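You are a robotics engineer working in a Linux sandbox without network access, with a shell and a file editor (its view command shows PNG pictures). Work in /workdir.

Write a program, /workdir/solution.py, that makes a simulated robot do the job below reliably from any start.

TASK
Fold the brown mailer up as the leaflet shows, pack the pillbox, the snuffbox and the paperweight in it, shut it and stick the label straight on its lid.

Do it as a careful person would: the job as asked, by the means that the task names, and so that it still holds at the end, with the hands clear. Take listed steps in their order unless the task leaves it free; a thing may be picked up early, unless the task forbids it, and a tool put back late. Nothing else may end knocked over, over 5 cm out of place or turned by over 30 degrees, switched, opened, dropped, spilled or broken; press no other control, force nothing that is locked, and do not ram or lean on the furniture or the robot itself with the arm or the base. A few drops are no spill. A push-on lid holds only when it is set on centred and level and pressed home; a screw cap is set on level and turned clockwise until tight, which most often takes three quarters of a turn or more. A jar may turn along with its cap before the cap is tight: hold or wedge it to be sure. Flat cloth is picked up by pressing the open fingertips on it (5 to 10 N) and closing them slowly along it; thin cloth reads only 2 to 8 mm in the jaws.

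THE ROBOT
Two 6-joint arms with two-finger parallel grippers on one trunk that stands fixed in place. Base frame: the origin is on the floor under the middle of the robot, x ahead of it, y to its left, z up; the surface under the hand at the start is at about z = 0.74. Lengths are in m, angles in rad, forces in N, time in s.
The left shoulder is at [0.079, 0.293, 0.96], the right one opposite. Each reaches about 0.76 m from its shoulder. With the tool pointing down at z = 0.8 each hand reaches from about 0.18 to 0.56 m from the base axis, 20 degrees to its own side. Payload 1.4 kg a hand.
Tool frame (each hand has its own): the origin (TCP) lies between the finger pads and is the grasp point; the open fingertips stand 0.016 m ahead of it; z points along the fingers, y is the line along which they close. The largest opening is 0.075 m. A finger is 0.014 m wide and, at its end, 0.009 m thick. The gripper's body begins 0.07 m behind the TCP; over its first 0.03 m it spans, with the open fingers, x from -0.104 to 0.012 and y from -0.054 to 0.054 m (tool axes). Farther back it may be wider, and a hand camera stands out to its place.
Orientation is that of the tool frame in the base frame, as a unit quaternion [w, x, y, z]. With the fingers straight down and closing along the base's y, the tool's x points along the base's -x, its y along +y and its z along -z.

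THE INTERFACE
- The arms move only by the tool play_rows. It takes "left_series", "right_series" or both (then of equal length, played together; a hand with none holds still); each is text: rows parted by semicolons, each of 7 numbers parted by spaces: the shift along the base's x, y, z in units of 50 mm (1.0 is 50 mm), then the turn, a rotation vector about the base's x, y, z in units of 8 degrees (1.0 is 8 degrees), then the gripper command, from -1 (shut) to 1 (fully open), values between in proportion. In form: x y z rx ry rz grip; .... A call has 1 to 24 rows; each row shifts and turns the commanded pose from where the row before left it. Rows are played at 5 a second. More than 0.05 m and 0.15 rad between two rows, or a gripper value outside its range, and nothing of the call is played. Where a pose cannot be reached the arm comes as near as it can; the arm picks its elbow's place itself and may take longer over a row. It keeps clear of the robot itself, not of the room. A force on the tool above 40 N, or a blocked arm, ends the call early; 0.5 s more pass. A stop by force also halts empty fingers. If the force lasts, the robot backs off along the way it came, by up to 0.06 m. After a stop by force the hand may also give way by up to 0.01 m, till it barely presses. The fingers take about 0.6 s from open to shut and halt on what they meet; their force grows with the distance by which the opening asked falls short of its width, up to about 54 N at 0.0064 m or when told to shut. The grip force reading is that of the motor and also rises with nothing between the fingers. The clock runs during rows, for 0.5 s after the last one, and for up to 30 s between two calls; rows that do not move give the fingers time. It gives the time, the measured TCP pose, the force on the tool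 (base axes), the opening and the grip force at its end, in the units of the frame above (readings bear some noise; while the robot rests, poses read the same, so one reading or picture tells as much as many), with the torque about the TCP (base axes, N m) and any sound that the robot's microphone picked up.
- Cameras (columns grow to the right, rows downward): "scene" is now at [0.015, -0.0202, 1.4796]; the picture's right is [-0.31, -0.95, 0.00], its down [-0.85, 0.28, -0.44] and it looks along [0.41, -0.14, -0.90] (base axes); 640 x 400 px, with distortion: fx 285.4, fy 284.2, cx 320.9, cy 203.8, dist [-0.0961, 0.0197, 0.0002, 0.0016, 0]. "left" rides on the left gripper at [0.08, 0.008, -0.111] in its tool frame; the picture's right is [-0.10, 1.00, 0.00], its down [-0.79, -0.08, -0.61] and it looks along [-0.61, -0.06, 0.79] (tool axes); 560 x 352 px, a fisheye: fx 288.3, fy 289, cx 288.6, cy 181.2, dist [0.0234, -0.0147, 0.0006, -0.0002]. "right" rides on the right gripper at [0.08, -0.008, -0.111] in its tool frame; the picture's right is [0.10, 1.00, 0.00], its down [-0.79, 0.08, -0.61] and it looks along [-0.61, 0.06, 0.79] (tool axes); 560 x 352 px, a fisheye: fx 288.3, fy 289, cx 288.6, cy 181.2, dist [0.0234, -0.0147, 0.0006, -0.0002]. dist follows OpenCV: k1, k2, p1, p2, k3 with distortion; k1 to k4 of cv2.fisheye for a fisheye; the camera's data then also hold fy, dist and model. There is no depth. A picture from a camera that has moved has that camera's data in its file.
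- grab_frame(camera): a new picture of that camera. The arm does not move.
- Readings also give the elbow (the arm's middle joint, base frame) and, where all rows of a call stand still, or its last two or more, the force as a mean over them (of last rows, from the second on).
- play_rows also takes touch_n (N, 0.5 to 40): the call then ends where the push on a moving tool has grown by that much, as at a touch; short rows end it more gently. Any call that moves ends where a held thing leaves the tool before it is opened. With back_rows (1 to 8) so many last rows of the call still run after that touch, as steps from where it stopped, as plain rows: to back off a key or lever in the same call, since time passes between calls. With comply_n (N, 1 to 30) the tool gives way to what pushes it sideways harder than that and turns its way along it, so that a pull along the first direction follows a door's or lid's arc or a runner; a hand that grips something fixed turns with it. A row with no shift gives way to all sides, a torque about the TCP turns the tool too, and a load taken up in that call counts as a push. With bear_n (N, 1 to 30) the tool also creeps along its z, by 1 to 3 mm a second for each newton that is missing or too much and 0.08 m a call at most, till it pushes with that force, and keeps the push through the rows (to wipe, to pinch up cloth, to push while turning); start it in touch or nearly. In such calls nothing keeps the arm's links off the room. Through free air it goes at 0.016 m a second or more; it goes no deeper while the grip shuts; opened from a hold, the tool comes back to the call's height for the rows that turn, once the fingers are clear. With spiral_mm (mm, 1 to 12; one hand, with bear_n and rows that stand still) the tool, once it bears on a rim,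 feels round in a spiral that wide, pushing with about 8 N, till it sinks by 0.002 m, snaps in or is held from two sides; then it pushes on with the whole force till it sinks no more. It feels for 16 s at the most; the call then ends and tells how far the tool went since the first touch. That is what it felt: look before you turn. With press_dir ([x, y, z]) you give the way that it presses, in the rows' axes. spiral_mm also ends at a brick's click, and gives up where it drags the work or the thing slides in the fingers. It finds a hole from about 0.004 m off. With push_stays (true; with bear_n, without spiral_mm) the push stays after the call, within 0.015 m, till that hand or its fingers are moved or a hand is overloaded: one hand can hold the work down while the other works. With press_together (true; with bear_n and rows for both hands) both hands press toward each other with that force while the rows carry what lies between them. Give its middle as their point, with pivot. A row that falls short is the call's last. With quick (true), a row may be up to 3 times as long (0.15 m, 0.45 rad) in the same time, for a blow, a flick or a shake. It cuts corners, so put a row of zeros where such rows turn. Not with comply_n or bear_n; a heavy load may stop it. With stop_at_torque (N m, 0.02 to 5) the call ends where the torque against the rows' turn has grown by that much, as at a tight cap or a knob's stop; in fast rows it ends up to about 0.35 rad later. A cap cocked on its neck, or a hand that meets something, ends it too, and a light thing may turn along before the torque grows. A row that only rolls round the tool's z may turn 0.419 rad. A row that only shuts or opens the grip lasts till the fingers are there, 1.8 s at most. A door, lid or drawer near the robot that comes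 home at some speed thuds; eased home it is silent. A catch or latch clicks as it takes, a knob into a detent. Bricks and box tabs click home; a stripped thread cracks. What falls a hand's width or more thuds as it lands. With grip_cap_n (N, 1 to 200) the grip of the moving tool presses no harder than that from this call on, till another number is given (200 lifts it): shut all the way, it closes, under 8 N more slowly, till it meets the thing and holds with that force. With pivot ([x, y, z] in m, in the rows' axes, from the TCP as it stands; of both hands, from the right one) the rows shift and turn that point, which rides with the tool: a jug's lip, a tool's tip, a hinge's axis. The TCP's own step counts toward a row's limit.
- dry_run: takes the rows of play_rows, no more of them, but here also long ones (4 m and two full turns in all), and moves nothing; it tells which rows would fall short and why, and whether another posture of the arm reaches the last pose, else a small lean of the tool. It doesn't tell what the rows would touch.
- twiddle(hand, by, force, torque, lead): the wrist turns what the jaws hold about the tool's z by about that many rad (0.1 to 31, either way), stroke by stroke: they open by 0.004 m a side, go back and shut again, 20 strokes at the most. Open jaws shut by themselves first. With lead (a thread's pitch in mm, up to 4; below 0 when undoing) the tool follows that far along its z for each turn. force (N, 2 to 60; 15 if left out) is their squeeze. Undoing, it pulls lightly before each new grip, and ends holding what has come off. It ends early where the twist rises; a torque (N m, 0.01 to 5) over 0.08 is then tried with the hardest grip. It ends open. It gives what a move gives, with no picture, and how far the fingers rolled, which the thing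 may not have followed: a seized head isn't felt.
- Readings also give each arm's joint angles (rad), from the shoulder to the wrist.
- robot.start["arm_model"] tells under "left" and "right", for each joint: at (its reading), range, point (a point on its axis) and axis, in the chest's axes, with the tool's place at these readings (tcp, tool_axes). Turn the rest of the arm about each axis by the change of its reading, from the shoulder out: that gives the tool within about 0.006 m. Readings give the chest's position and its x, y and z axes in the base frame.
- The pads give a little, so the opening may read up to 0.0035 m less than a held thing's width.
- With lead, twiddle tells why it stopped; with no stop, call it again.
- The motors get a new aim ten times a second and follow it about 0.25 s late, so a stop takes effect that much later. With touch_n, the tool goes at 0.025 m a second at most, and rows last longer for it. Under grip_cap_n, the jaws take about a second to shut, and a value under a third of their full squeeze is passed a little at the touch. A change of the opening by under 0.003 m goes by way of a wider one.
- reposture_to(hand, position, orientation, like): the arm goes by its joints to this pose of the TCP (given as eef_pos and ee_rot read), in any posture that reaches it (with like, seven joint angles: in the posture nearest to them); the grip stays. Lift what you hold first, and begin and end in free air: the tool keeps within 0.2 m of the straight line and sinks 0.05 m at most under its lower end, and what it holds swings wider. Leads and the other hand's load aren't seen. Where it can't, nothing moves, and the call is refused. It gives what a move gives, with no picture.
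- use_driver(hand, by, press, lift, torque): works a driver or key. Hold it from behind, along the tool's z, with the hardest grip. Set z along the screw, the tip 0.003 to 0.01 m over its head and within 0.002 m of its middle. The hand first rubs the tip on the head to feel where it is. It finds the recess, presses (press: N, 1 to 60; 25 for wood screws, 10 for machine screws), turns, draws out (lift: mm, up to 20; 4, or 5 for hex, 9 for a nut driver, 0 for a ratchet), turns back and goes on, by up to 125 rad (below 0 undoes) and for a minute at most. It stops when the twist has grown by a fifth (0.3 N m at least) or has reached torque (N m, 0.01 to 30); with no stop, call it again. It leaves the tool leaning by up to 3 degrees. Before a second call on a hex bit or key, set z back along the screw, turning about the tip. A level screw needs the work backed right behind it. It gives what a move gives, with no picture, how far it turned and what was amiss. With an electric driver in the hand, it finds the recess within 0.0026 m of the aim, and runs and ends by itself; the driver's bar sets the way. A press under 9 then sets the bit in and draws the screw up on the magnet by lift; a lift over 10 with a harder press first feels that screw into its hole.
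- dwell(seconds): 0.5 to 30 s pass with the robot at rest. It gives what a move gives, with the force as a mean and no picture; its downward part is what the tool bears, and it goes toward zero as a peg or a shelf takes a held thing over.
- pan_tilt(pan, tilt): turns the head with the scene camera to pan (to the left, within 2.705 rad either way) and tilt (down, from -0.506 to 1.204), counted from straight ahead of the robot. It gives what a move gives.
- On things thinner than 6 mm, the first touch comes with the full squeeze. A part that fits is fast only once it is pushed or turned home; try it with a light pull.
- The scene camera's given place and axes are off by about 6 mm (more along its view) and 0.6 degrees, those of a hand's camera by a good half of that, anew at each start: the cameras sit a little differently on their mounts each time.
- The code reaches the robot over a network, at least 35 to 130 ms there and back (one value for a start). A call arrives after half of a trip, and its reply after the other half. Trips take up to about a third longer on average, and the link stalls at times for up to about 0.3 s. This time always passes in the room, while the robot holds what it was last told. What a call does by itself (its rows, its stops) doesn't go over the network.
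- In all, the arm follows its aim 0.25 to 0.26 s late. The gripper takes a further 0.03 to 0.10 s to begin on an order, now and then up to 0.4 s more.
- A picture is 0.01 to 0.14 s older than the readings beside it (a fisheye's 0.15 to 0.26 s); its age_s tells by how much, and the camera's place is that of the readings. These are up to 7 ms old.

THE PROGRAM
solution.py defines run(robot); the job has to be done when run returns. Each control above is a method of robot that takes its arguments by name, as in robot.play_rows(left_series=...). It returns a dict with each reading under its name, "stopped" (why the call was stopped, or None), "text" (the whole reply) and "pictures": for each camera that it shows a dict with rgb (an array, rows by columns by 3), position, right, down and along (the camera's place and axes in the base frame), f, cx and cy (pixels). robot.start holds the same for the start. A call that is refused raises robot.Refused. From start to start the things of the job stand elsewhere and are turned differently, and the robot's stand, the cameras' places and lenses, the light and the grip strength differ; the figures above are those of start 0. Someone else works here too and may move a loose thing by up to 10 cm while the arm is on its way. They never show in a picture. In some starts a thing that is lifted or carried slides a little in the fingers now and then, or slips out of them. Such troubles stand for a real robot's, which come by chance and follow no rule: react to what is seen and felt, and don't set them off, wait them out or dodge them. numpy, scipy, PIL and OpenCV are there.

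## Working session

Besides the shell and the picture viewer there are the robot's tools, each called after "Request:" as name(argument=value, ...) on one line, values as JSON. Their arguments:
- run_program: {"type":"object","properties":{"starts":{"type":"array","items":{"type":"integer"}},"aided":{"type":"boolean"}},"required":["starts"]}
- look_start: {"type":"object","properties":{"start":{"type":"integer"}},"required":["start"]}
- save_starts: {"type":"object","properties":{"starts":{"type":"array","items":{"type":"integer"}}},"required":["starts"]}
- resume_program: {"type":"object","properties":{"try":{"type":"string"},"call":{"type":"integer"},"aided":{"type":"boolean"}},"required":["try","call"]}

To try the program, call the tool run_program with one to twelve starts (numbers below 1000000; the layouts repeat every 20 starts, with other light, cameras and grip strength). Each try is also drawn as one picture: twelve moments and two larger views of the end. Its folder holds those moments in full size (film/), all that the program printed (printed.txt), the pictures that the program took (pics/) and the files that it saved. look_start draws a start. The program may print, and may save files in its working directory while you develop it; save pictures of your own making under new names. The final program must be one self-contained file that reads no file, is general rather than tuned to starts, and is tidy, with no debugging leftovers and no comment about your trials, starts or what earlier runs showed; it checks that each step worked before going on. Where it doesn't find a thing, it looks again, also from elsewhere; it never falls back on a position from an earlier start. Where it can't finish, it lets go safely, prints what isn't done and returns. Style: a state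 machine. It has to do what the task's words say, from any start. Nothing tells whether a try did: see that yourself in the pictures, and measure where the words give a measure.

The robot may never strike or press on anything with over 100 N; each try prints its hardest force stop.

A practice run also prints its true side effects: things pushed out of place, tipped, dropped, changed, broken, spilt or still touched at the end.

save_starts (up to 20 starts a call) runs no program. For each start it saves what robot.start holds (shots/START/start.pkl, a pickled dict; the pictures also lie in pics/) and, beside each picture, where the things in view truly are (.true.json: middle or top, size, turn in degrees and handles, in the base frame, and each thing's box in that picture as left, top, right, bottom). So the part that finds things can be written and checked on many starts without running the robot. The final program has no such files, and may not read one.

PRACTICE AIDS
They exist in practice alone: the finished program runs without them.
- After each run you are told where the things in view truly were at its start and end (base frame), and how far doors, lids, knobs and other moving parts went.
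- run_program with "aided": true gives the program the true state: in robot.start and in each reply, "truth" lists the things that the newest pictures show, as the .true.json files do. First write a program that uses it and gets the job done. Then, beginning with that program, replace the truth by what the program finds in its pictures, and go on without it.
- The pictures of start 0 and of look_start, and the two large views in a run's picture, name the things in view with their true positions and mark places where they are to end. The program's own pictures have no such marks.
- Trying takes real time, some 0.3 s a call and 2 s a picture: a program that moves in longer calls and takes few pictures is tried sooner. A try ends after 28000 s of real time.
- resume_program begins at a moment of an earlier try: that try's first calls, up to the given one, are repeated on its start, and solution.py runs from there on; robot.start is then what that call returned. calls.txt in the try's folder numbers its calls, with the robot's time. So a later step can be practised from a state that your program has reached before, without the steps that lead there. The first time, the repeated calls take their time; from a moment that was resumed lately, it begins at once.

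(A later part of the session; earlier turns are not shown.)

```bash
cd /workdir; cat src/e_moves.py src/f_walls.py
```

```text
# ------------------------------------------------------------ basic moves

class Side:
    """The mailer's frame as one hand sees it, in mm: u towards the lid, w out to that hand's side, z up.

    An attitude is (yaw, lean along u, lean along w), in degrees; yaw 90 has the hand's camera outwards.
    A fourth angle, if given, pitches the hand so placed towards the lid.
    """

    def __init__(self, box, hand):
        self.box, self.hand, self.sign = box, hand, SIDE[hand]

    def pose(self, point, att):
        yaw, ahead, out, pitch = (*att, 0)[:4]
        axes = attitude(-self.sign * yaw, np.hypot(ahead, out), np.degrees(np.arctan2(self.sign * out, ahead)))
        return self.box * Pose(np.multiply(point, (MM, self.sign * MM, MM)), about(EY, pitch) @ axes)

    def vector(self, parts):
        return self.box.R @ np.multiply(parts, (1, self.sign, 1))

    def wrench(self, push, lever=(0, 0, 0)):
        """Force and torque at the tip point for a push that acts `lever` away from it."""
        return np.r_[self.vector(push), np.cross(self.vector(lever) * MM, self.vector(push))]

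    def leg(self, point, att, push=(0, 0, 0), gap=None):
        return Leg(self.pose(point, att), None if gap is None else gap * MM, self.wrench(push))

    def reach(self, att, direction):
        """How far the shut, rounded fingertips stand out from the tip point in this direction."""
        x, y, z = self.pose((0, 0, 0), att).R.T @ self.vector(direction)
        return 2 * abs(x) + 4.5 * abs(y) + 3 * (1 - z)

    def local(self, point):
        return self.box.local(point) * (1, self.sign, 1) / MM


def tilted(yaw, lean):
    """The attitude of a hand that leans towards its camera, so that its two fingertips stay level."""
    return yaw, -lean * cosd(yaw), lean * sind(yaw)


def hold_down(rig, side, point, att, force=24.0, gap=0, height=70):
    """Press on the card with the fingertips."""
    point, push = np.array(point, float), -force * EZ if np.isscalar(force) else force
    rows = rig.swing(side.hand, side.pose(point + height * EZ, att), gap * MM)
    rows += rig.line(side.hand, [side.leg(point + 12 * EZ, att)], after=rows[-1])
    rows += rig.line(side.hand, [side.leg(point, att), side.leg(point, att, push)], 0.04, after=rows[-1])
    return rig.play({side.hand: rows})


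def let_up(rig, hand, shift):
    """Rows that take the push off and draw the hand back."""
    return rig.line(hand, [Leg(None, push=NO_PUSH), rig.aimed(hand).shifted(shift)], 0.12)


def stroke(rig, hand, legs, speed=0.06, spin=35.0):
    """Move one hand through legs while the other, if it holds the card down, takes up its sideways push."""
    rows = {hand: rig.line(hand, legs, speed, spin)}
    holder, before = rig.row[OTHER[hand]], rig.row[hand].push[:3]
    if holder.push[2] < -5:
        lever = rig.aimed(hand).p - rig.aimed(OTHER[hand]).p
        change = [row.push[:3] - before for row in rows[hand]]
        rows[OTHER[hand]] = [holder._replace(push=holder.push - np.r_[0.35 * c[:2], 0, 0, 0, 0.45 * np.cross(lever, c)[2]]) for c in change]
    return rig.play(rows)


DRAG_FOLLOWS = 0.82
FLAT_HOLDS = [((u, 80, CARD), (8, ahead, 10)) for ahead in (0, -10, 10) for u in (80, 115, 45, 15)]
STRIP_HOLDS = [((-22, 188, CARD), (yaw, ahead, 14)) for ahead in (0, 8, -8) for yaw in (8, 20)]


def drag_blank(rig, box, goal, holds):
    """Press on the card with both hands and draw it to the goal. It slips, so the hands go a little farther.

    Each hand takes the first of the holds, each a point and an attitude, that leaves it room.
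    """
    step, above, legs = box.step_to(goal) / DRAG_FOLLOWS, {}, {}
    count = 1 + int(abs(step[5]) / 0.15)
    for hand in HANDS:
        way = [Side(box.nudged(step * k / count), hand) for k in range(count + 1)]
        point, att = max(holds, key=lambda hold: min(0.04, rig.room(hand, [way[0].pose(*hold), way[-1].pose(*hold)])))
        above[hand] = rig.swing(hand, way[0].pose(point + 70 * EZ, att), 0)
        stops = [side.leg(point, att, -7 * EZ) for side in way]
        rubs = [np.r_[3.5 * unit(b.pose.p - a.pose.p + 1e-9), 0, 0, 0] for a, b in zip(stops, stops[1:])]
        legs[hand] = [way[0].leg(point + 10 * EZ, att), way[0].leg(point, att), stops[0]]
        legs[hand] += [stop._replace(push=stop.push + rub) for stop, rub in zip(stops, rubs[:1] + rubs)]
        legs[hand] += [stops[-1], Leg(None, push=NO_PUSH), way[-1].pose(point + 60 * EZ, att)]
    rig.play(above)
    return rig.play(rig.together(legs, 0.06))


def slide_box(rig, box, goal):
    """Clamp the shut box between the hands by its side walls and slide it to the goal."""
    step, legs, above = box.step_to(goal), {}, {}
    count, wall = 1 + int(abs(step[5]) / 0.15), np.array([0, 100, 32])
    for hand in HANDS:
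        way = [Side(box.nudged(step * k / count), hand) for k in range(count + 1)]
        first, last = way[0], way[-1]
        att = max(((yaw, ahead, 16) for ahead in (0, -8, 8, -15, 15) for yaw in (8, 0, 16)),
                  key=lambda att: min(0.02, rig.room(hand, [first.pose(wall + 15 * EY, att), last.pose(wall + 15 * EY, att)])))
        above[hand] = rig.swing(hand, first.pose(wall + (0, 15, 71), att), 0)
        clamps = [side.leg(wall + 5 * EY, att, -5 * EY) for side in way]
        rubs = [np.r_[1.5 * unit(b.pose.p - a.pose.p + 1e-9), 0, 0, 0] for a, b in zip(clamps, clamps[1:])]
        legs[hand] = [first.leg(wall + (0, 15, 11), att), first.leg(wall + 13 * EY, att), clamps[0]]
        legs[hand] += [clamp._replace(push=clamp.push + rub) for clamp, rub in zip(clamps, rubs[:1] + rubs)]
        legs[hand] += [clamps[-1], *(last.leg(wall + way_out, att) for way_out in ((0, 8, 1), (0, 18, 5), (0, 20, 61)))]
    rig.play(above)
    return rig.play(rig.together(legs, 0.05))


# ------------------------------------------------- front and back walls

class Flap:
    """A flap in a Side's terms. Unfolded, it runs from the point `hinge` in the direction `out`; it folds towards `up`."""

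    def __init__(self, hinge, out, radius, up=EZ, along=EY):
        self.hinge, self.out, self.radius = np.array(hinge, float), np.array(out, float), radius
        self.up, self.along = up, along

    def radial(self, angle):
        return self.out * cosd(angle) + self.up * sind(angle)

    def point(self, angle, radius=None, behind=0.0):
        """A point on the flap, by default on its edge, or a little behind its outer face."""
        return self.hinge + (radius or self.radius) * self.radial(angle) - behind * self.radial(angle + 90)

    def push(self, angle, bend, bite=0.0):
        """A force from its parts round the hinge and towards it."""
        return bend * self.radial(angle + 90) - bite * self.radial(angle)


def ear_flap(wall, angle):
    """The ear of the front or back wall, with that wall at this angle."""
    way = 1 if wall == 'back' else -1
    wall = Flap((way * WALL_U, EAR_V, CARD / 2), way * EX, 55)
    return Flap(wall.hinge, EY, 48, wall.radial(angle + 90), wall.radial(angle))


def lift_edge(rig, side, flap, att, bite, bend, top, rest=0.0, roll=15, slant=0.0):
    """Push on a flap's cut edge with the side of a fingertip, carry the edge up by friction, and let it back."""
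    att = np.array(att, float)
    foot = flap.point(rest) * (1, 1, 0) + side.reach(att, -flap.out) * flap.out + (side.reach(att, -EZ) - 1) * EZ
    stroke(rig, side.hand, [side.leg(foot + 8 * flap.out + 10 * EZ, att), side.leg(foot + 5 * flap.out, att, -1.5 * EZ),
                            side.leg(foot - 2 * flap.out, att, -3 * flap.out - 1.5 * EZ),
                            side.leg(foot, att, slant * EY - 0.85 * bite * flap.out - 1.5 * EZ)], 0.04)
    offset = side.local(rig.tip(side.hand).p) - flap.point(rest)
    angles = np.r_[rest + np.array([0, 4, 8, 13]), np.linspace(rest + 20, top, int((top - rest) / 10))]
    legs = []
    for angle in angles:
        share = min((angle - rest) / 16, 1)
        push = flap.push(angle, bend * share, bite) + slant * cosd(angle) * EY
        legs.append(side.leg(flap.point(angle) + offset, att + np.r_[0, flap.out[:2]] * roll * share, push))
    stroke(rig, side.hand, legs)
    back = np.linspace(top, 0.45 * top, 4)
    legs = [side.leg(flap.point(angle) + offset + k * 4 * flap.out, att) for k, angle in enumerate(back)]
    stroke(rig, side.hand, legs + [side.leg(flap.point(back[-1]) + offset + 28 * flap.out, att)], 0.1)


def lift_back(rig, mailer):
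    """Hold the floor down and lift lid and back wall by the edge of a wing, till the wall keeps a bend."""
    left, right = mailer.side('left'), mailer.side('right')
    att, wing, rest = (-45, -12, 15), Flap((WALL_U, 104, CARD / 2), EX, 143), mailer['back']
    rows = rig.swing('right', right.pose((150, 200, 120), att), 0)
    rig.play({'right': rows + rig.swing('right', right.pose((212, 104, 60), att), after=rows[-1])})
    hold_down(rig, left, (8, 0, 3), (90, -8, 35), 22)
    if rest < 5:
        lift_edge(rig, right, wing, att, 6, 2.5, 36, slant=-1.5)
    lift_edge(rig, right, wing, att, 4, 2.5, 74, max(rest, 8), slant=-1.2)
    rig.move('right', [right.pose((190, 170, 130), att)], 0.12)
    rig.play({'left': let_up(rig, 'left', (0, 0.03, 0.06))})


def press_over(rig, side, flap, way, rest, top, hold):
    """Hook a fingertip behind a raised flap, press the flap over to `top`, hold it there and let it back.

    The way gives, at some angles of the flap, the tip's (radius, distance behind the flap) and the hand's attitude.
    """
    def leg(angle, push=True, clear=0.0, wide=0.0):
        radius, behind, w, moment, bite, *att = (np.interp(angle, list(way), part) for part in zip(*way.values()))
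        force = moment / (radius * MM) * np.clip((angle - rest) / 35, 0, 1)
        return side.leg(flap.point(angle, radius + wide, behind) + w * flap.along - clear * unit(flap.radial(angle + 90) * (1, 1, 0)), att, flap.push(angle, force, bite * force + 0.7) * push)

    def drawn(pose):
        return pose * Pose((0, 0, -0.06))

    first = leg(rest, False, 14, 6).pose
    rows = rig.swing(side.hand, drawn(first), 0)
    rig.play({side.hand: rows + rig.line(side.hand, [first], after=rows[-1])})
    stroke(rig, side.hand, [leg(angle) for angle in np.linspace(rest, top, 2 + int((top - rest) / 10))])
    rig.robot.dwell(seconds=hold)
    legs = [leg(angle, False) for angle in np.linspace(top - 10, 100, 4)] + [leg(88, False, 3), leg(78, False, 8)]
    stroke(rig, side.hand, legs + [drawn(legs[-1].pose)], 0.1)


BACK_WAY = {10: (150, 17, 86, 0.33, 0.3, -70, 0, 30, 0),
            36: (137, 37, 84, 0.33, 0.3, -70, 0, 30, 0),
            60: (122, 30, 82, 0.33, 0.3, -70, 0, 30, 0),
            90: (105, 15, 76, 0.33, 0.6, -70, 6, 30, 0),
            108: (78, 9, 70, 0.33, 0.9, -70, 16, 32, 0),
            122: (56, 7, 66, 0.34, 0.9, -70, 16, 28, 0),
            135: (54, 6, 66, 0.38, 0.5, -70, 10, 20, 0),
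            155: (54, 5, 66, 0.62, 0.3, -70, 0, 12, 0)}
FRONT_WAY = {44: (47, 15, -78, 0.33, 0.1, 70, 0, 41, -9),
             70: (43, 10, -78, 0.33, 0.1, 70, 0, 41, -12),
             90: (42, 7, -78, 0.33, 0.15, 70, 0, 41, -15),
             132: (44, 6, -78, 0.38, 0.2, 70, 0, 41, -9),
             155: (45, 5, -78, 0.6, 0.2, 70, 0, 41, -6)}


def press_back(rig, mailer):
    """Fold the back wall far over the floor, so that it springs back to upright."""
    hold_down(rig, mailer.side('left'), (-10, 172, 3), tilted(92, 42), 22, 60)
    press_over(rig, mailer.side('right'), Flap((WALL_U, 0, CARD / 2), EX, 143), BACK_WAY, mailer['back'], 160, 8)
    rig.play({'left': let_up(rig, 'left', (0, 0.03, 0.08))})


def press_front(rig, mailer):
    """Fold the front wall far over the floor, so that it springs back to upright."""
    right, att = mailer.side('right'), (70, 0, 41)
    hold_down(rig, mailer.side('left'), (-8, 182, 3), tilted(92, 32), 22, 60)
    rig.play({'right': rig.swing('right', right.pose((-110, 40, 130), att), 0)})
    press_over(rig, right, Flap((-WALL_U, 0, CARD / 2), -EX, 55.2), FRONT_WAY, mailer['front'] - 3, 160, 10)
    rig.play({'left': let_up(rig, 'left', (0, 0.03, 0.08))})
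    rig.move('right', [right.pose((-110, 60, 140), att)], 0.12)


def lift_front(rig, mailer):
    """Tip the blank back by its lid, pinch the raised front wall and bend it up against the table."""
    tipper, pincher, back = mailer.side('left'), mailer.side('right'), min(mailer['back'], 82)
    lid, att = Flap((WALL_U, 35, 1.4), EX, 118), (80, -38, 20)
    tips = [tipper.leg(lid.point(back - a, behind=-1.4 - tipper.reach(att, EX)), att) for a in (-10, 0, 8, 16, 23.5)]
    lean, gap, wall = 42, 50, Flap((-WALL_U, 65, 1.4), -EX, 16)
    jaws, across = (90, 0, 15, -lean), np.array([cosd(lean), 0, sind(lean)]) * gap / 2
    under = wall.point(90 - lean)
    before = under + (-52, 0, 8)
    rows = rig.swing('right', pincher.pose(before + across + (10, 20, 70), jaws), gap * MM)
    rig.play({'right': rows + rig.line('right', [pincher.leg(before + across, jaws)], after=rows[-1])})
    aside = tips[0].pose.shifted(tipper.vector((-15, 130, 20)) * MM)
    rows = rig.swing('left', aside, 0)
    rig.play({'left': rows + rig.line('left', tips[:1], 0.12, after=rows[-1])})
    rig.move('left', tips[1:], 0.04)
    rig.move('right', [pincher.leg(under + across, jaws)], 0.04)

    def leg(angle, bend=1.0):
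        return Leg(pincher.pose(wall.point(angle), jaws[:3] + (angle - 90,)), None,
                   pincher.wrench(-3.5 * bend * EZ, wall.hinge + 103 * EX - wall.point(angle)))

    rig.move('left', tips[-2:-1], 0.04)
    rig.move('right', [pincher.leg(under + across / 2, jaws, gap=gap / 2), leg(90 - lean)._replace(gap=0)], 0.02)
    rig.move('left', tips[-3::-1] + [aside], 0.12)
    rig.play({'left': rig.swing('left', PARK['left'])})
    rig.move('right', [leg(a) for a in (52, 60, 70, 80, 92)], 0.04, 25)
    rig.robot.dwell(seconds=3)
    rig.move('right', [leg(80, 0.5), leg(65, 0), leg(55, 0)], 0.04, 25)
    rig.grip('right', 0.02)
    rig.move('right', [pincher.pose(wall.point(55, 75) + 10 * EZ, jaws[:3] + (-35,))], 0.08)
```

```bash
cd /workdir; cat src/g_sides.py src/h_lid.py
```

```text
# ------------------------------------------------------ ears and side walls

EAR_WAY = {'front': {-20: (42, 9, 8, 0.07, 0.5, -75, -20, 15, 0),
                     20: (41, 9, 9, 0.07, 0.7, -75, -20, 17, 0),
                     45: (39, 9, 10, 0.07, 0.6, -75, -18, 20, 0),
                     90: (37, 6, 12, 0.08, 0.3, -75, -5, 22, 0),
                     125: (35, 8, 14, 0.08, 0.2, -80, 4, 26, 0),
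                     160: (35, 9, 14, 0.09, 0.2, -80, 6, 27, 0)},
           'back': {-20: (42, 22, 13, 0.06, 0.5, -40, -28, 37, 0),
                    0: (40, 18, 13, 0.06, 0.5, -40, -28, 35, 0),
                    45: (37, 8, 13, 0.06, 0.4, -42, -35, 34, 0),
                    90: (35, 7, 14, 0.07, 0.2, -55, -38, 25, 0),
                    125: (35, 8, 15, 0.08, 0.2, -68, -36, 10, 0),
                    150: (35, 8, 15, 0.08, 0.2, -70, -36, 5, 0)}}
EAR_TOP, EAR_WALL = {'front': 132, 'back': 142}, {'front': 90, 'back': 80}


def fold_ears(rig, mailer, hand, walls):
    """Sweep one side's ears of these walls far into the box, so that they spring back to square."""
    side = mailer.side(hand)
    hold_down(rig, mailer.side(OTHER[hand]), (-3, 180, 3), tilted(108, 16), 18, 50)
    for wall in walls:
        press_over(rig, side, ear_flap(wall, min(mailer[wall], EAR_WALL[wall])), EAR_WAY[wall], mailer[f'{hand} {wall} ear'], EAR_TOP[wall], 5)
        rig.move(hand, [side.pose((-40, 190, 130), (-30, -10, 25))], 0.15)
    rig.play({OTHER[hand]: let_up(rig, OTHER[hand], 0.09 * EZ)})


SIDE_U, ROLL_REACH = 3, 28
SIDE_FLAP = Flap((SIDE_U, OUTER_V, CARD / 2), EY, TIP_V + 2 - OUTER_V)
CREASE = [(3, 0, 5.3, -3), (8, 0.3, 5.3, -8), (14, 1, 5.3, -14), (21, 2.5, 5.3, -20), (29, 3.3, 5.3, -22), (34, 3.5, 5.3, -20)]
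RAISE = [(7, 0.5, 3.5, 8), (12, 1, 4, 9), (18, 2, 4, 11), (25, 3, 3.5, 13), (33, 4, 2.8, 16), (42, 5, 2, 19), (52, 6, 1.2, 22),
         (64, 7, 0.6, 24), (76, 8, 0.4, 26), (88, 9, 0.4, 26), (100, 10, 0.4, 26)]
ROLL = [(22, 32, 29, 30, None, 0, 0), (45, 34, 31, 32, None, 0.5, 0), (65, 38, 33, 34, None, 1.5, 0), (82, 42, 34, 36, 12, 1.8, 0.6),
        (92, 52, 35, 36, 24, 2.5, 2), (92, 76, 35, 30, 8, 2.5, 5), (92, 95, 36, 22, 0, 2.5, 6), (92, 120, 37, 12, -1, 2.5, 5.5),
        (92, 145, 37, 4, -1, 2, 3), (92, 160, 37, 1, -1, 2, 2)]


def hold_floor(rig, side):
    hold_down(rig, side, (-1, 39, 3), (96, -15, 29), 16, 0, 90)


def leave_floor(rig, side):
    legs = [Leg(None, push=NO_PUSH), side.pose((-1, 55, 35), (96, -15, 32)), side.pose((-10, 95, 100), (96, -15, 36)), side.pose((-20, 190, 150), (70, -10, 25))]
    rig.move(side.hand, legs, 0.15)


def crease_side(rig, side):
    """Lift a flat side strip by its cut edge, so that it keeps a kink and its edge stays off the table."""
    att, down = (0, -23, 0), -1.2 * EZ
    foot = SIDE_FLAP.point(0) * (1, 1, 0) + side.reach(att, -EY) * EY + (side.reach(att, -EZ) - 0.3) * EZ
    rig.play({side.hand: rig.swing(side.hand, side.pose(foot + (0, 15, 60), att), 0)})
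    legs = [side.leg(foot + (0, 7, 10), att), side.leg(foot + 3 * EY, att, down), side.leg(foot - 2 * EY, att, down - 3 * EY)]
    stroke(rig, side.hand, legs + [side.leg(foot - EY, att, down + (rub, -4.5, 0)) for rub in (3, -3, 0)], 0.04)
    offset = side.local(rig.tip(side.hand).p) - SIDE_FLAP.point(0)
    legs = [side.leg(SIDE_FLAP.point(angle, SIDE_FLAP.radius - short) + offset, (0, -23, lean),
                     SIDE_FLAP.push(angle, 1.6 * min(1, angle / 20), bite)) for angle, short, bite, lean in CREASE]
    stroke(rig, side.hand, legs)
    rig.robot.dwell(seconds=1.5)
    stroke(rig, side.hand, [legs[3]._replace(push=NO_PUSH), side.pose(SIDE_FLAP.point(12) + 16 * EY, att)], 0.08)


def raise_side(rig, side):
    """Carry a side strip's kinked edge up on a fingertip till the wall nearly stands, and let it spring back."""
    att = (0, -20, 8)
    foot = SIDE_FLAP.point(0) + (side.reach(att, -EY) - 3) * EY + 5 * EZ
    rig.play({side.hand: rig.swing(side.hand, side.pose(foot + (0, 22, 35), att), 0)})
    stroke(rig, side.hand, [side.leg(foot + (0, 12, 3), att), side.leg(foot, att, -3.5 * EY)], 0.06)
    offset = side.local(rig.tip(side.hand).p) - SIDE_FLAP.point(RAISE[0][0])
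    legs = [side.leg(SIDE_FLAP.point(angle, SIDE_FLAP.radius - short) + offset * (1, 1, 1 - angle / 130), (0, -20 - max(0, angle - 46) / 5, lean),
                     SIDE_FLAP.push(angle, 1.6 * min(1, (angle - 5) / 14), bite)) for angle, short, bite, lean in RAISE]
    stroke(rig, side.hand, legs)
    rig.robot.dwell(seconds=2)
    stroke(rig, side.hand, [leg._replace(push=NO_PUSH) for leg in legs[-2:-7:-1]] + [legs[-6].pose.shifted(side.vector((0, 8, -5)) * MM)], 0.1)


def strip_point(outer, bend, reach, behind=0.0):
    """A point by a side wall's inner panel, `reach` from its hinge, with the wall folded by these angles."""
    strip = Flap((SIDE_U, OUTER_V, CARD / 2), EY, TOP_V - OUTER_V)
    hinge = strip.point(outer) + (INNER_V - TOP_V) * strip.radial(outer + min(0.8 * bend, 92))
    return hinge + reach * strip.radial(outer + bend) - behind * strip.radial(outer + bend + 90)


def roll_leg(side, outer, bend, back, lean, clear, inward, down):
    """The inner fingertip on the inner panel's back, the other one `clear` of the upright wall, or shut."""
    axes = side.box.R @ about(EX, -side.sign * lean) @ attitude(0, back, 180)
    point = strip_point(outer, bend, ROLL_REACH, 4.8)
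    gap = 0 if clear is None else max(0, (OUTER_V + CARD / 2 + clear - point[1]) / cosd(lean) - 3.3)
    shift = axes[:, 1] * side.sign * (gap / 2 + 3.3) + 3 * axes[:, 2]
    return Leg(Pose(side.pose(point, (0, 0, 0)).p + shift * MM, axes), gap * MM, side.wrench((0.4 * down, -inward, -down)))


def roll_side(rig, side, again):
    """Roll a raised side strip over the ears and squeeze its tab along the floor into the slot."""
    legs = [roll_leg(side, *key) for key in ROLL[4 * again:]]
    first = legs[0].pose.shifted(side.vector((0, 25, -6) if again else (0, 12, 0)) * MM)
    rows = rig.swing(side.hand, first * Pose((0, 0, -0.07)), 0.07 * again)
    rig.play({side.hand: rows + rig.line(side.hand, [first], after=rows[-1])})
    stroke(rig, side.hand, legs[:-2])
    rig.robot.dwell(seconds=4)
    stroke(rig, side.hand, legs[-2:])


def lock_side(rig, side):
    """Squeeze a rolled wall, and rock the hand so that the inner finger drives the tab down. Tells whether it clicked."""
    def leg(lean, down=0.0, twist=0.0, gap=0, z=26):
        leg = side.leg((SIDE_U, EAR_V + 0.5, z), (0, -35, lean), (0.2 * down, 0, -down), gap)
        return leg._replace(push=leg.push + np.r_[0, 0, 0, side.box.R @ EX * side.sign * twist])

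    clicks, other = rig.clicks, Side(side.box, OTHER[side.hand])
    rig.move(side.hand, [leg(0)])
    rig.grip(side.hand, 0)
    leave_floor(rig, other)
    for lean, twist in ((-3, 1.0), (-7, 1.6), (-12, 1.6), (-17, 1.6)):
        if rig.clicks == clicks:
            rig.move(side.hand, [leg(lean, 10, twist)])
    locked = rig.clicks > clicks
    gap = 22 if locked else 70
    rig.grip(side.hand, 0, grip_cap_n=22)
    rig.move(side.hand, [leg(-3, 4)])
    rig.grip(side.hand, 0.016)
    rig.move(side.hand, [leg(0, gap=gap, z=30)], grip_cap_n=200)
    rig.move(side.hand, [side.leg((SIDE_U - 25, EAR_V, 100), (0, -33, 0))], 0.1)
    return locked


def nudge_walls(rig, side, back):
    """Push the front wall and pull the back wall upright, where the friction in their creases keeps them."""
    att = (0, -20, 15)
    front = np.array([-WALL_U - CARD / 2 - side.reach(att, EX), 60, 46])
    rows = rig.swing(side.hand, side.pose(front + (-25, 10, 45), att), 0)
    rows += rig.line(side.hand, [side.leg(front - 20 * EX, att)], after=rows[-1])
    rig.play({side.hand: rows})
    stroke(rig, side.hand, [side.leg(front + 2 * EX, att, 3 * EX)], 0.03)
    stroke(rig, side.hand, [side.leg(front - 12 * EX, att)], 0.02)
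    hook, wing = (-10, -15, 42), Flap((WALL_U, 116, CARD / 2), EX, 108)
    behind, out = wing.point(back, behind=22), 42 * EY
    legs = [side.pose(front + (-25, 30, 45), att), side.pose((0, 165, 125), hook), side.pose(behind + out, hook), side.pose(behind, hook)]
    rig.move(side.hand, legs, 0.15)
    stroke(rig, side.hand, [side.leg(wing.point(98, behind=7), hook, -0.7 * EX)], 0.05)
    stroke(rig, side.hand, [side.leg(wing.point(84, behind=12), hook)], 0.025)
    rig.move(side.hand, [side.pose(wing.point(84, behind=12) + out, hook), side.pose((3, 220, 90), (0, -20, 20))], 0.15)


# ------------------------------------------------------------------ the lid

LID_LENGTH, LID_HEIGHT = TUCK_U - LID_U, LID_U - WALL_U + CARD / 2
WING_TOP = 151
STOP_ATTITUDE = (70, 18, 32)
SQUARE_BACK = 91
TUCK_WEDGED = 129
PRESS_HOME = [(75, 58, 24, 5), (83, 18, 22, 6), (90, -10, 20, 10)]


def drag_box(rig, box, goal):
    """Pinch the folded box by its front wall and slide it to the goal."""
    point, att, step = np.array([-WALL_U - 2, 10, 30]), (90, 0, 30), box.step_to(goal)
    first, last, above = Side(box, 'right'), Side(goal, 'right'), np.array([0, 28, 50])
    rows = rig.swing('right', first.pose(point + 2 * above, att), 0.04)
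    rig.play({'right': rows + rig.line('right', [first.pose(point, att)], after=rows[-1])})
    rig.grip('right', 0)
    way = [Side(box.nudged(step * share), 'right').pose(point, att) for share in np.linspace(0, 1, 5)[1:]]
    rig.move('right', way, 0.06, 20)
    rig.move('right', [last.leg(point, att, gap=20), last.leg(point + 1.5 * above, att)])


def block_box(rig, side):
    """Stand a fingertip against the front end of a side wall, so that the box cannot turn that way."""
    att = (0, -20, 35)
    point = np.array([-36, OUTER_V + CARD / 2 + side.reach(att, -EY) - 1, 28])
    rows = rig.swing(side.hand, side.pose(point + (0, 50, 60), att), 0)
    rig.play({side.hand: rows + rig.line(side.hand, [side.pose(point + 12 * EY, att), side.pose(point, att)], after=rows[-1])})


def unblock_box(rig, side):
    rig.play({side.hand: let_up(rig, side.hand, side.vector((0, 60, 50)) * MM)})


def fold_wing(rig, side, back):
    """Pinch a wing of the upright lid and turn it far in, so that it springs back to square."""
    wall = Flap((WALL_U, WING_V, CARD / 2), EX, 108)
    wing, lean = Flap(wall.point(back), EY, 27, -EX), 48

    def leg(angle, gap=0, drawn=0):
        pose = side.pose(wing.point(angle), tilted(90 - angle, lean)) * Pose((0, 0, -drawn * MM))
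        return Leg(pose, gap * MM, np.r_[0, 0, 0, 0.15 * side.sign * EZ * (angle > 100)])

    start = leg(0, 36, 50)
    rows = rig.swing(side.hand, leg(0, 36, 90).pose, start.gap)
    rig.play({side.hand: rows + rig.line(side.hand, [start, leg(0, 36)], after=rows[-1])})
    rig.move(side.hand, [leg(0)])
    rig.grip(side.hand, 0)
    rig.move(side.hand, [leg(angle) for angle in np.linspace(0, WING_TOP, 12)[1:]], spin=40)
    rig.robot.dwell(seconds=12)
    rig.move(side.hand, [leg(angle) for angle in np.linspace(WING_TOP, 92, 5)[1:]], spin=40)
    rig.move(side.hand, [leg(89, 24), leg(89, 24, 50)])


def fold_tuck(rig, side, back):
    """Pinch the tuck down to its hinge and bend it forwards."""
    hinge = Flap((WALL_U, 35, CARD / 2), EX, TUCK_U - WALL_U).point(back)
    tuck, first = Flap(hinge, EZ, 8, -EX), back - 90

    def leg(angle, gap, radius=8, give=0.0):
        push = np.array([2.5, 0, -6]) * (gap == 0) * np.clip(angle / 15, 0, 1) * give
        return side.leg(tuck.point(angle, radius), (90, 0, 22, -angle), push, gap)

    start = leg(first + 8, 44, 66)
    rows = rig.swing(side.hand, start.pose.shifted(side.vector((-20, 40, 10)) * MM), start.gap)
    rig.play({side.hand: rows + rig.line(side.hand, [start, leg(first + 8, 44)], after=rows[-1])})
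    rig.move(side.hand, [leg(first + 4, 0)], 0.02)
    rig.grip(side.hand, 0)
    rig.move(side.hand, [leg(angle, 0, give=1) for angle in (20, 40, 60, 80)], spin=30)
    rig.robot.dwell(seconds=4)
    rig.move(side.hand, [leg(60, 0, give=0.4), leg(45, 0)], spin=30)
    rig.grip(side.hand, 0.03)
    rig.move(side.hand, [leg(45, 30, 70)])


class Straddle:
    """The jaws astride the lid's front edge, with the back wall, the lid and the tuck at these angles."""

    def __init__(self, side, back, lid, tuck):
        self.hinge = Flap((WALL_U, 5, CARD / 2), EX, LID_U - WALL_U).point(back)
        self.edge = Flap(Flap(self.hinge, EX, LID_LENGTH).point(back + lid), EX, 50)
        self.side, self.lid, self.tuck = side, back + lid, back + lid + tuck

    def leg(self, behind, ahead, clear=0.0, push=(0, 0)):
        """One fingertip `behind` the edge and `clear` of the lid, the other `ahead` of it on the tuck; `push` is along u and z."""
        rear, front = self.edge.point(self.lid, -behind, CARD / 2 + clear), self.edge.point(self.tuck, ahead, CARD / 2)
        u, _, z = rear - front
        gap, pitch = np.hypot(u, z), min(np.degrees(np.arctan2(-z, u)), 10)
        lever = gap / 2 * (sind(pitch) * EZ - cosd(pitch) * EX)
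        return Leg(self.side.pose(front - lever, (90, 0, 42, pitch)), gap * MM, self.side.wrench((push[0], 0, push[1]), lever * (clear > 1)))


def feel_lid(rig, side):
    """From where the fingertips astride the lid's edge are: the angles of lid and tuck, and each tip's distance from the edge."""
    def bearing(point, hinge):
        u, _, z = point - hinge
        return np.degrees(np.arctan2(z, u) + CARD / 2 / np.hypot(u, z)) % 360, np.hypot(u, z)

    tip, hinge = rig.tip(side.hand), Straddle(side, SQUARE_BACK, 0, 0).hinge
    front, rear = sorted((side.local(tip.apply(way * rig.opening(side.hand) / 2 * EY)) for way in (-1, 1)), key=lambda point: point[0])
    lid, radius = bearing(rear, hinge)
    tuck, ahead = bearing(front, Flap(hinge, EX, LID_LENGTH).point(lid))
    return lid - SQUARE_BACK, tuck - lid, LID_LENGTH - radius, ahead


def wedge_tuck(rig, mailer):
    """Press the tuck down till it and the lid are wedged between the jaws, and tell how they stand then."""
    side, start = mailer.side('right'), np.array([mailer['back'], mailer['lid'], mailer['tuck']])
    goal = np.array([SQUARE_BACK, mailer['lid'] + np.interp(mailer['lid'], (15, 40), (6, -3)), TUCK_WEDGED - 5])
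    slope, most = goal[1] + np.interp(goal[1], (20, 45), (12, 32)), np.interp(goal[1], (20, 45), (7.5, 9.5))

    def leg(share, ahead, clear, force):
        push = force * most * np.array([sind(slope), -cosd(slope)])
        return Straddle(side, *(start + share * (goal - start))).leg(27, ahead, clear, push)

    first = leg(-0.15 * (mailer['lid'] > 25), 26, 8, 0)
    rows = rig.swing('right', first.pose.shifted(side.vector((-8, 25, 45)) * MM), first.gap)
    rig.play({'right': rows + rig.line('right', [first.pose.shifted(0.016 * EZ)], after=rows[-1])})
    rig.move('right', [first, leg(0.3, 28, 8, 0.55), leg(0.65, 30, 6, 0.9), leg(1, 31, 2, 1)], 0.04)
    for _ in range(2):
        _, tuck, behind, ahead = feel_lid(rig, side)
        if tuck < TUCK_WEDGED - 3:
            narrower = np.radians(TUCK_WEDGED - tuck) * min(behind, ahead) * 0.85
            rig.grip('right', rig.row['right'].gap - np.clip(narrower, 3.2, 7) * MM)
    return feel_lid(rig, side)


def close_lid(rig, mailer):
    """Carry the lid down with the tuck wedged against it, so that wings and tuck go in. The left hand stops a box that might slide."""
    side, behind = mailer.side('right'), mailer.side('left')
    if mailer['lid'] > 25:
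        stop = np.array([WALL_U + CARD / 2 + behind.reach(STOP_ATTITUDE, -EX) + 1, -5, behind.reach(STOP_ATTITUDE, -EZ)])
        hold_down(rig, behind, stop, STOP_ATTITUDE, np.array([-2, 0, -14]))
    start, tuck, *tips = wedge_tuck(rig, mailer)

    def leg(lid, more=0.0):
        push = np.array([np.interp(lid, (20, 45, 68), (-2, -1.2, 0)), -5]) + more * np.array([-0.45, -0.89])
        return Straddle(side, SQUARE_BACK, lid, tuck).leg(*tips, 0, push)._replace(gap=None)

    if start < 40:
        rig.move('right', [leg(lid) for lid in np.linspace(start + 6, 46, 4)], 0.05)
        for more in (3, 6, 9, 12):
            if feel_lid(rig, side)[0] < 39:
                rig.move('right', [leg(46, more)])
    rig.move('right', [leg(lid) for lid in (max(start, 56), 63, 69)], 0.05)
    for more in (2, 4):
        if feel_lid(rig, side)[0] < 65:
            rig.move('right', [leg(69, more)])
    rig.move('right', [Straddle(side, SQUARE_BACK, lid, tuck).leg(24, ahead, 0, (0, -down)) for lid, tuck, ahead, down in PRESS_HOME], 0.05)
    rig.robot.dwell(seconds=10)
    rows = {'right': let_up(rig, 'right', 0.06 * EZ)}
    if mailer['lid'] > 25:
        rows['left'] = let_up(rig, 'left', behind.vector((0, 40, 75)) * MM)
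    rig.play(rows)


def tuck_is_in(mailer):
    """Whether the tuck hangs behind the front wall."""
    u, _, z = mailer.pose.local(mailer.panel_poses()['tuck'].apply(PANELS['tuck'].outline[0])) / MM
    return u > -WALL_U - 3 and z < LID_HEIGHT


def press_lid(rig, mailer):
    """Press home a lid whose tuck is inside the box."""
    side, att = mailer.side('right'), (20, -10, 15)
    lid = Flap(Straddle(side, SQUARE_BACK, 0, 0).hinge, EX, LID_LENGTH - 12)
    legs = [side.leg(lid.point(SQUARE_BACK + angle, behind=4), att, -down * EZ) for angle, down in ((mailer['lid'] - 10, 0), (mailer['lid'], 3), (90, 10))]
    rows = rig.swing('right', legs[0].pose.shifted(0.04 * EZ), 0)
    rig.play({'right': rows + rig.line('right', legs, 0.05, after=rows[-1])})
    rig.robot.dwell(seconds=20)
    rig.play({'right': let_up(rig, 'right', 0.06 * EZ)})
```

```bash
cd /workdir; cat src/i_find.py src/i_things.py src/j_label.py src/j_zeyes.py
```

```text
def level_grid(around, reach, cell, z):
    """Points of a level grid, rows along y and columns along x."""
    xs, ys = (np.arange(-r, r + cell / 2, cell) + middle for middle, r in zip(around, np.broadcast_to(reach, 2)))
    return np.stack([*np.meshgrid(xs, ys), np.full((len(ys), len(xs)), z)], -1)


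def best_match(evidence, cell, inner, outer, yaws=(0,)):
    """Where a patch of evidence fills a rounded box of half sizes `inner` and ends before `outer`: score, row, column, yaw."""
    grid, best = level_grid((0, 0), np.hypot(*outer) // cell * cell + 3 * cell, cell, 0), (-np.inf,)
    padded = np.pad(np.float32(evidence), len(grid) // 2)
    for yaw in yaws:
        spots, power = np.abs(Pose.level(0, 0, yaw, 0).local(grid)[..., :2]), 2 if inner[0] == inner[1] else 8
        core, near, rim = (((spots / size) ** power).sum(axis=2) < 1 for size in (inner, outer, np.add(outer, 3 * cell)))
        scores = cv2.matchTemplate(padded, np.float32(core / core.sum() - 1.5 * (rim & ~near) / (rim & ~near).sum()), cv2.TM_CCORR)
        _, score, _, (column, row) = cv2.minMaxLoc(scores)
        best = max(best, (score, row, column, yaw))
    return best


MARKS = {'pillbox': (22, (14, 14), (20, 20)), 'snuffbox': (22, (11, 18), (17, 25)), 'paperweight': (13, (14, 14), (27, 27))}


def find_thing(view, name, around, reach):
    """A thing's pose on the table by the colour of its top, and how fully that shows (0 to 1)."""
    height, inner, outer = (np.multiply(size, MM) for size in MARKS[name])
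    cell = 0.002 if np.max(reach) > 0.15 else 0.001
    grid = level_grid(around, reach, cell, TABLE_Z + height)
    pixels = view.project(grid)
    red, yellow, light = (view.sample(image, pixels) for image in (view.red, view.yellow, view.light))
    marks = {'pillbox': (red > 0.23) & (yellow < 0.12), 'snuffbox': (red < -0.12) & (yellow > 0.1)}
    rims = cv2.dilate(np.uint8(marks['pillbox'] | marks['snuffbox']), np.ones((round(0.012 / cell),) * 2))
    gold = ((yellow > 0.17) | (light > 520) & (yellow > 0.09)) & (red > -0.04) & (rims == 0)
    mark = marks.get(name, cv2.morphologyEx(np.uint8(gold), cv2.MORPH_CLOSE, np.ones((round(0.006 / cell) | 1,) * 2)) > 0)
    score, row, column, yaw = best_match(mark, cell, inner, outer, range(0, 180, 15) if name == 'snuffbox' else (0,))
    middle = grid[row, column]
    for _ in range(3 * (score > 0.2)):
        points = grid[mark & (np.linalg.norm(grid - middle, axis=2) < outer[1] + 0.002)]
        middle, (xx, xy, _, yy) = points.mean(axis=0), np.cov(points[:, :2].T).ravel()
        yaw = np.degrees(np.arctan2(2 * xy, xx - yy)) / 2 + 90
    return Pose.level(*middle[:2], yaw), score


# ---------------------------------------------------------- things to pack

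Thing = namedtuple('Thing', 'width length height place lean')
THINGS = {'pillbox': Thing(40, 40, 22, (8, -43), 35),
          'paperweight': Thing(38, 38, 23, (8, 43), 35),
          'snuffbox': Thing(34, 50, 22, (-12, 0), 29)}
GRASP_HEIGHT, SPARE_OPENING = 11 * MM, 26 * MM

Grasp = namedtuple('Grasp', 'yaw lean width')


def inside(spot, box):
    u, v, _ = box.local(spot) / MM
    return abs(u) < 42 and abs(v) < 82


def in_the_way(spot, middle):
    """Whether a thing stands where the left hand works on a mailer that lies at this y."""
    return spot[1] - middle < (0.375 if spot[0] < 0.37 else 0.305)


def grasp_pose(spot, grasp):
    """The tip pose that has a thing standing on this spot between the left hand's pads."""
    return Pose(spot + GRASP_HEIGHT * EZ, attitude(grasp.yaw, grasp.lean, grasp.yaw + 180)) * Pose((0, 0, 6 * MM))


def clearance(pose, gap, spots):
    """How far the hand stays from things standing on these spots."""
    points = pose.apply(np.vstack([finger_hull(gap), HAND_HULL]))
    return min((np.maximum(np.linalg.norm((points - spot)[:, :2], axis=1) - 0.028, points[:, 2] - spot[2] - 0.026).min() for spot in spots), default=1.0)


def grasp_room(rig, spot, grasp, others):
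    pose = grasp_pose(spot, grasp)
    room = min(rig.room('left', [pose, pose.shifted(0.036 * EZ)]), 1.5 * clearance(pose, grasp.width + SPARE_OPENING, others), 0.022)
    return room - 0.00003 * abs(grasp.yaw + 15) - 0.00004 * abs(grasp.lean - 30)


def choose_grasp(rig, name, spot, others, packing):
    """The most roomy grasp of a thing, or None. For packing, it has to suit the thing's place in the box."""
    thing = THINGS[name]
    if thing.width == thing.length:
        ways = [(yaw, thing.width) for yaw in range(-105, 61, 15)]
    else:
        ways = [(wrap(spot.yaw + 90 * k), thing.width if k % 2 else thing.length) for k in range(4) if k % 2 or not packing]
    grasps = [Grasp(yaw, lean, width * MM) for yaw, width in ways for lean in ([thing.lean] if packing else [30, 15, 0, -15, 38, 45])]
    room, grasp = max((grasp_room(rig, spot.p, grasp, others) - 0.2 * (grasp.width - thing.width * MM), grasp) for grasp in grasps)
    return grasp if room > (0.008 if packing else -0.015) else None


def choose_aside(rig, name, grasp, middle, others):
    """Where to set a thing down so that it is out of the way and stands as packing needs it."""
    thing, best = THINGS[name], (-np.inf, None)
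    yaws = (-15, -50, -90, 20) if thing.width == thing.length else (-15, -40, 10) if grasp.width < 0.04 else (-90, -70, 60)
    for rank, (y, x) in enumerate((y, x) for y in (0.325, 0.395) for x in (0.47, 0.395, 0.545, 0.43, 0.51)):
        spot = np.array([x, middle + y, TABLE_Z])
        for yaw in yaws if all(np.linalg.norm(spot - other) > 0.068 for other in others) else ():
            room = grasp_room(rig, spot, grasp._replace(yaw=yaw), others) - 0.001 * rank
            if room > best[0]:
                best = room, grasp_pose(spot, grasp._replace(yaw=yaw))
    return best[1]


def pick(rig, spot, grasp):
    """Grasp a thing from just above it and lift it a little. Tells whether it is in the hand."""
    pose = grasp_pose(spot, grasp)
    above = Leg(pose.shifted(0.035 * EZ), min(grasp.width + SPARE_OPENING, OPENING))
    if rig.move('left', [above, pose], 0.07):
        rig.grip('left', 0)
        if holds(rig, grasp) and rig.move('left', [pose.shifted(0.036 * EZ)], 0.06, carrying=True) and holds(rig, grasp):
            return True
    rig.grip('left', above.gap)
    rig.move('left', [above])
    return False


def holds(rig, grasp):
    return abs(rig.opening('left') + 0.0015 - grasp.width) < 0.004


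def carry(rig, grasp, way):
    """Carry the held thing along the way, let it go at the end and draw the hand up. Tells whether it got there."""
    if not (rig.move('left', way[:-1], 0.12, carrying=True) and holds(rig, grasp)):
        return False
    rig.move('left', way[-1:], 0.05, carrying=True)
    rig.grip('left', grasp.width + 0.006)
    rig.move('left', way[-2:-1])
    return True


def pack(rig, name, grasp, box):
    """Carry the held thing over the left wall to its place in the box."""
    grasp = grasp._replace(yaw=box.yaw)
    goal = grasp_pose(box.apply(np.r_[THINGS[name].place, CARD] * MM), grasp)
    beside = grasp_pose(box.apply((-0.02, 0.17, 0.072)), grasp)
    packed = carry(rig, grasp, [beside, goal.shifted(box.R @ (-0.004, 0, 0.069)), goal])
    rig.move('left', [beside.shifted(0.03 * EZ)], 0.15)
    return packed


# ---------------------------------------------------------------- the label

LABEL_LENGTH, LABEL_WIDTH, LABEL_Z, LABEL_DEPTH, OVERHANG = 75, 50, TABLE_Z + 75 * MM, 8, 24
LABEL_PLACE = np.array([2, -26, LID_HEIGHT + CARD / 2])
LAY_PITCH = 55
LAY = [(24.5, 50), (24.5, 41), (18, 30), (14, 20), (12.3, 13), (11.5, 8.5)]

Hold = namedtuple('Hold', 'roll slant pitch')


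def label_pose(place, hold, along, up):
    """The tip pose for the right hand with the near end of a label between its jaws; `along` counts from that end."""
    axes = about(EY, -hold.pitch) @ attitude(hold.roll, hold.slant, 90)
    return place * Pose(np.array([along - LABEL_LENGTH / 2, 0, up]) * MM, axes)


def label_place(box):
    return box * Pose(LABEL_PLACE * MM)


def scoop(label, hold):
    """Legs that bring the lower finger under the label's free end, and lift that end while the jaws shut."""
    finger, jaws = np.array([sind(hold.pitch), -cosd(hold.pitch)]), np.array([cosd(hold.pitch), sind(hold.pitch)])
    wide, bend = max(20, (7 - LABEL_DEPTH * finger[1]) / jaws[1]), 0.66 * (90 - hold.pitch)
    touch = LABEL_DEPTH * finger
    tips = [((-5, 30), wide + 6), ((-5, touch[1] - 4), wide + 6), (touch - (0, 4), wide + 6)]
    tips += [(touch + OVERHANG * np.array([1 - cosd(bend * share), sind(bend * share)]), wide * (1 - share)) for share in (0, 0.5, 1)]
    return [Leg(label_pose(label, hold, *(tip + gap / 2 * jaws)), gap * MM) for tip, gap in tips]


def choose_hold(rig, label, box):
    """The flattest way to hold the label that leaves room, both on the feeder and over the lid."""
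    arm, best = rig.arms['right'], (-0.012, None)
    for roll in (-90, 90):
        for slant in range(-30, 31, 15):
            laying = Hold(roll, slant, LAY_PITCH)
            laid = min(arm.room(label_pose(label_place(box), laying, *key)) for key in (LAY[-1], (-25, 14), (8, 70)))
            for pitch in (55, 45, 35, 25) if laid > best[0] else ():
                hold = laying._replace(pitch=pitch)
                poses = [leg.pose for leg in scoop(label, hold)[1:3]] + [label_pose(label, hold, 25, 90)]
                score = min(laid, 0.016, *map(arm.room, poses)) - 0.00008 * abs(slant) - 0.0005 * (LAY_PITCH - pitch) - 0.002 * (roll > 0)
                if score > best[0]:
                    best = score, hold
    return best[1]


def take_label(rig, label, hold):
    """Pinch the label's free end and peel it off the feeder."""
    legs = scoop(label, hold)
    rows = rig.swing('right', legs[0].pose.shifted(0.03 * EZ), legs[0].gap)
    rig.play({'right': rows + rig.line('right', legs[:3], 0.04, after=rows[-1])})
    rig.move('right', legs[3:], 0.008)
    rig.grip('right', 0)
    rig.move('right', [label_pose(label, hold, *key) for key in ((17, 27), (25, 55), (25, 90))], 0.04)


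def label_spot(along, aside=0):
    """A point over the label's place, in the left side's terms."""
    return LABEL_PLACE + (along - LABEL_LENGTH / 2, aside, 1)


def lay_label(rig, box, hold):
    """Set the label's far end on the lid, lay the rest down, pin it with the other hand and draw the jaws off it."""
    place, left, att = label_place(box), Side(box, 'left'), (75, 20, 36)

    def leg(along, up, gap=0):
        return Leg(label_pose(place, hold._replace(pitch=LAY_PITCH), along, up), gap * MM)

    rig.move('right', [leg(*key) for key in LAY], 0.03)
    hold_down(rig, left, label_spot(66), att, 8, 0, 50)
    rig.move('left', [left.leg(label_spot(64) + 9 * EZ, att), left.leg(label_spot(47) + 10 * EZ, att), left.leg(label_spot(47), att, -10 * EZ)], 0.05)
    rig.move('right', [leg(12.5, 11.5, 8)], 0.01)
    rig.grip('right', 0.008)
    rig.move('right', [leg(-12, 11.5, 8)], 0.02)
    rig.move('right', [leg(-25, 14, 8), leg(-25, 50, 8)], 0.04)
    rig.play({'left': let_up(rig, 'left', 0.04 * EZ)})


def press_label(rig, box):
    """Dab the whole label down, from the part that sticks towards its ends."""
    left, att, legs = Side(box, 'left'), tilted(20, 12), []
    for gap, stops in ((3, (42, 30, 18, 6, 56, 69)), (29, (69, 56, 43, 30, 18, 6))):
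        for along in stops:
            over = left.leg(label_spot(along) + 9 * EZ, att, gap=gap)
            legs += [over, left.leg(label_spot(along), att, -8 * EZ), over]
    rows = rig.swing('left', legs[0].pose.shifted(0.04 * EZ), legs[0].gap)
    rig.play({'left': rows + rig.line('left', legs + [legs[-1].pose.shifted(0.06 * EZ)], 0.04, after=rows[-1])})


# ------------------------------------------------------------------ looking

def watch_pose(box, hand):
    """A pose from which a hand's camera has the whole mailer in view."""
    level = Pose.level(max(box.p[0], 0.345), box.p[1], np.clip(box.yaw, -8, 8))
    return Side(level, hand).pose((-70, 160, 220), (25, -8, 22))


class Eyes:
    """Finds the things of the job in the cameras' pictures."""

    def __init__(self, rig):
        self.rig = rig

    def find_blank(self, attempt):
        """The flat blank's pose by the scene camera, which is set right by it."""
        rig = self.rig
        rig.robot.pan_tilt(pan=(0, -0.25, 0.25, 0)[attempt % 4 - 1], tilt=1.12)
        view = rig.look('scene')
        blank, fit = search_blank(view, Pose.level(0.32, 0, 0), 0.27, np.arange(-48, 49, 4))
        for reaches in ((12, 8, 5, 3), (4, 3, 3)):
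            camera, _ = camera_from_blank(view, blank, view.pose, reaches, (0.02, 0.03))
            if camera is None:
                return None
            seen = view.pose * camera.inverse() * blank
            blank = Pose.level(*view.on_level(view.project(seen.p)[None], TABLE_Z)[0, :2], seen.yaw)
        camera, _ = camera_from_blank(view, blank, view.pose, (4, 3, 3), (0.006, 0.01))
        if camera is None:
            return None
        rig.scene_error = rig.scene_error * view.pose.inverse() * camera
        return blank

    def watch(self, box):
        """Pictures of the mailer from both hands and the head."""
        rig = self.rig
        rig.play({hand: rig.swing(hand, watch_pose(box, hand), OPENING) for hand in HANDS})
        return [rig.look('scene'), rig.look('left', steady=True), rig.look('right')]
```

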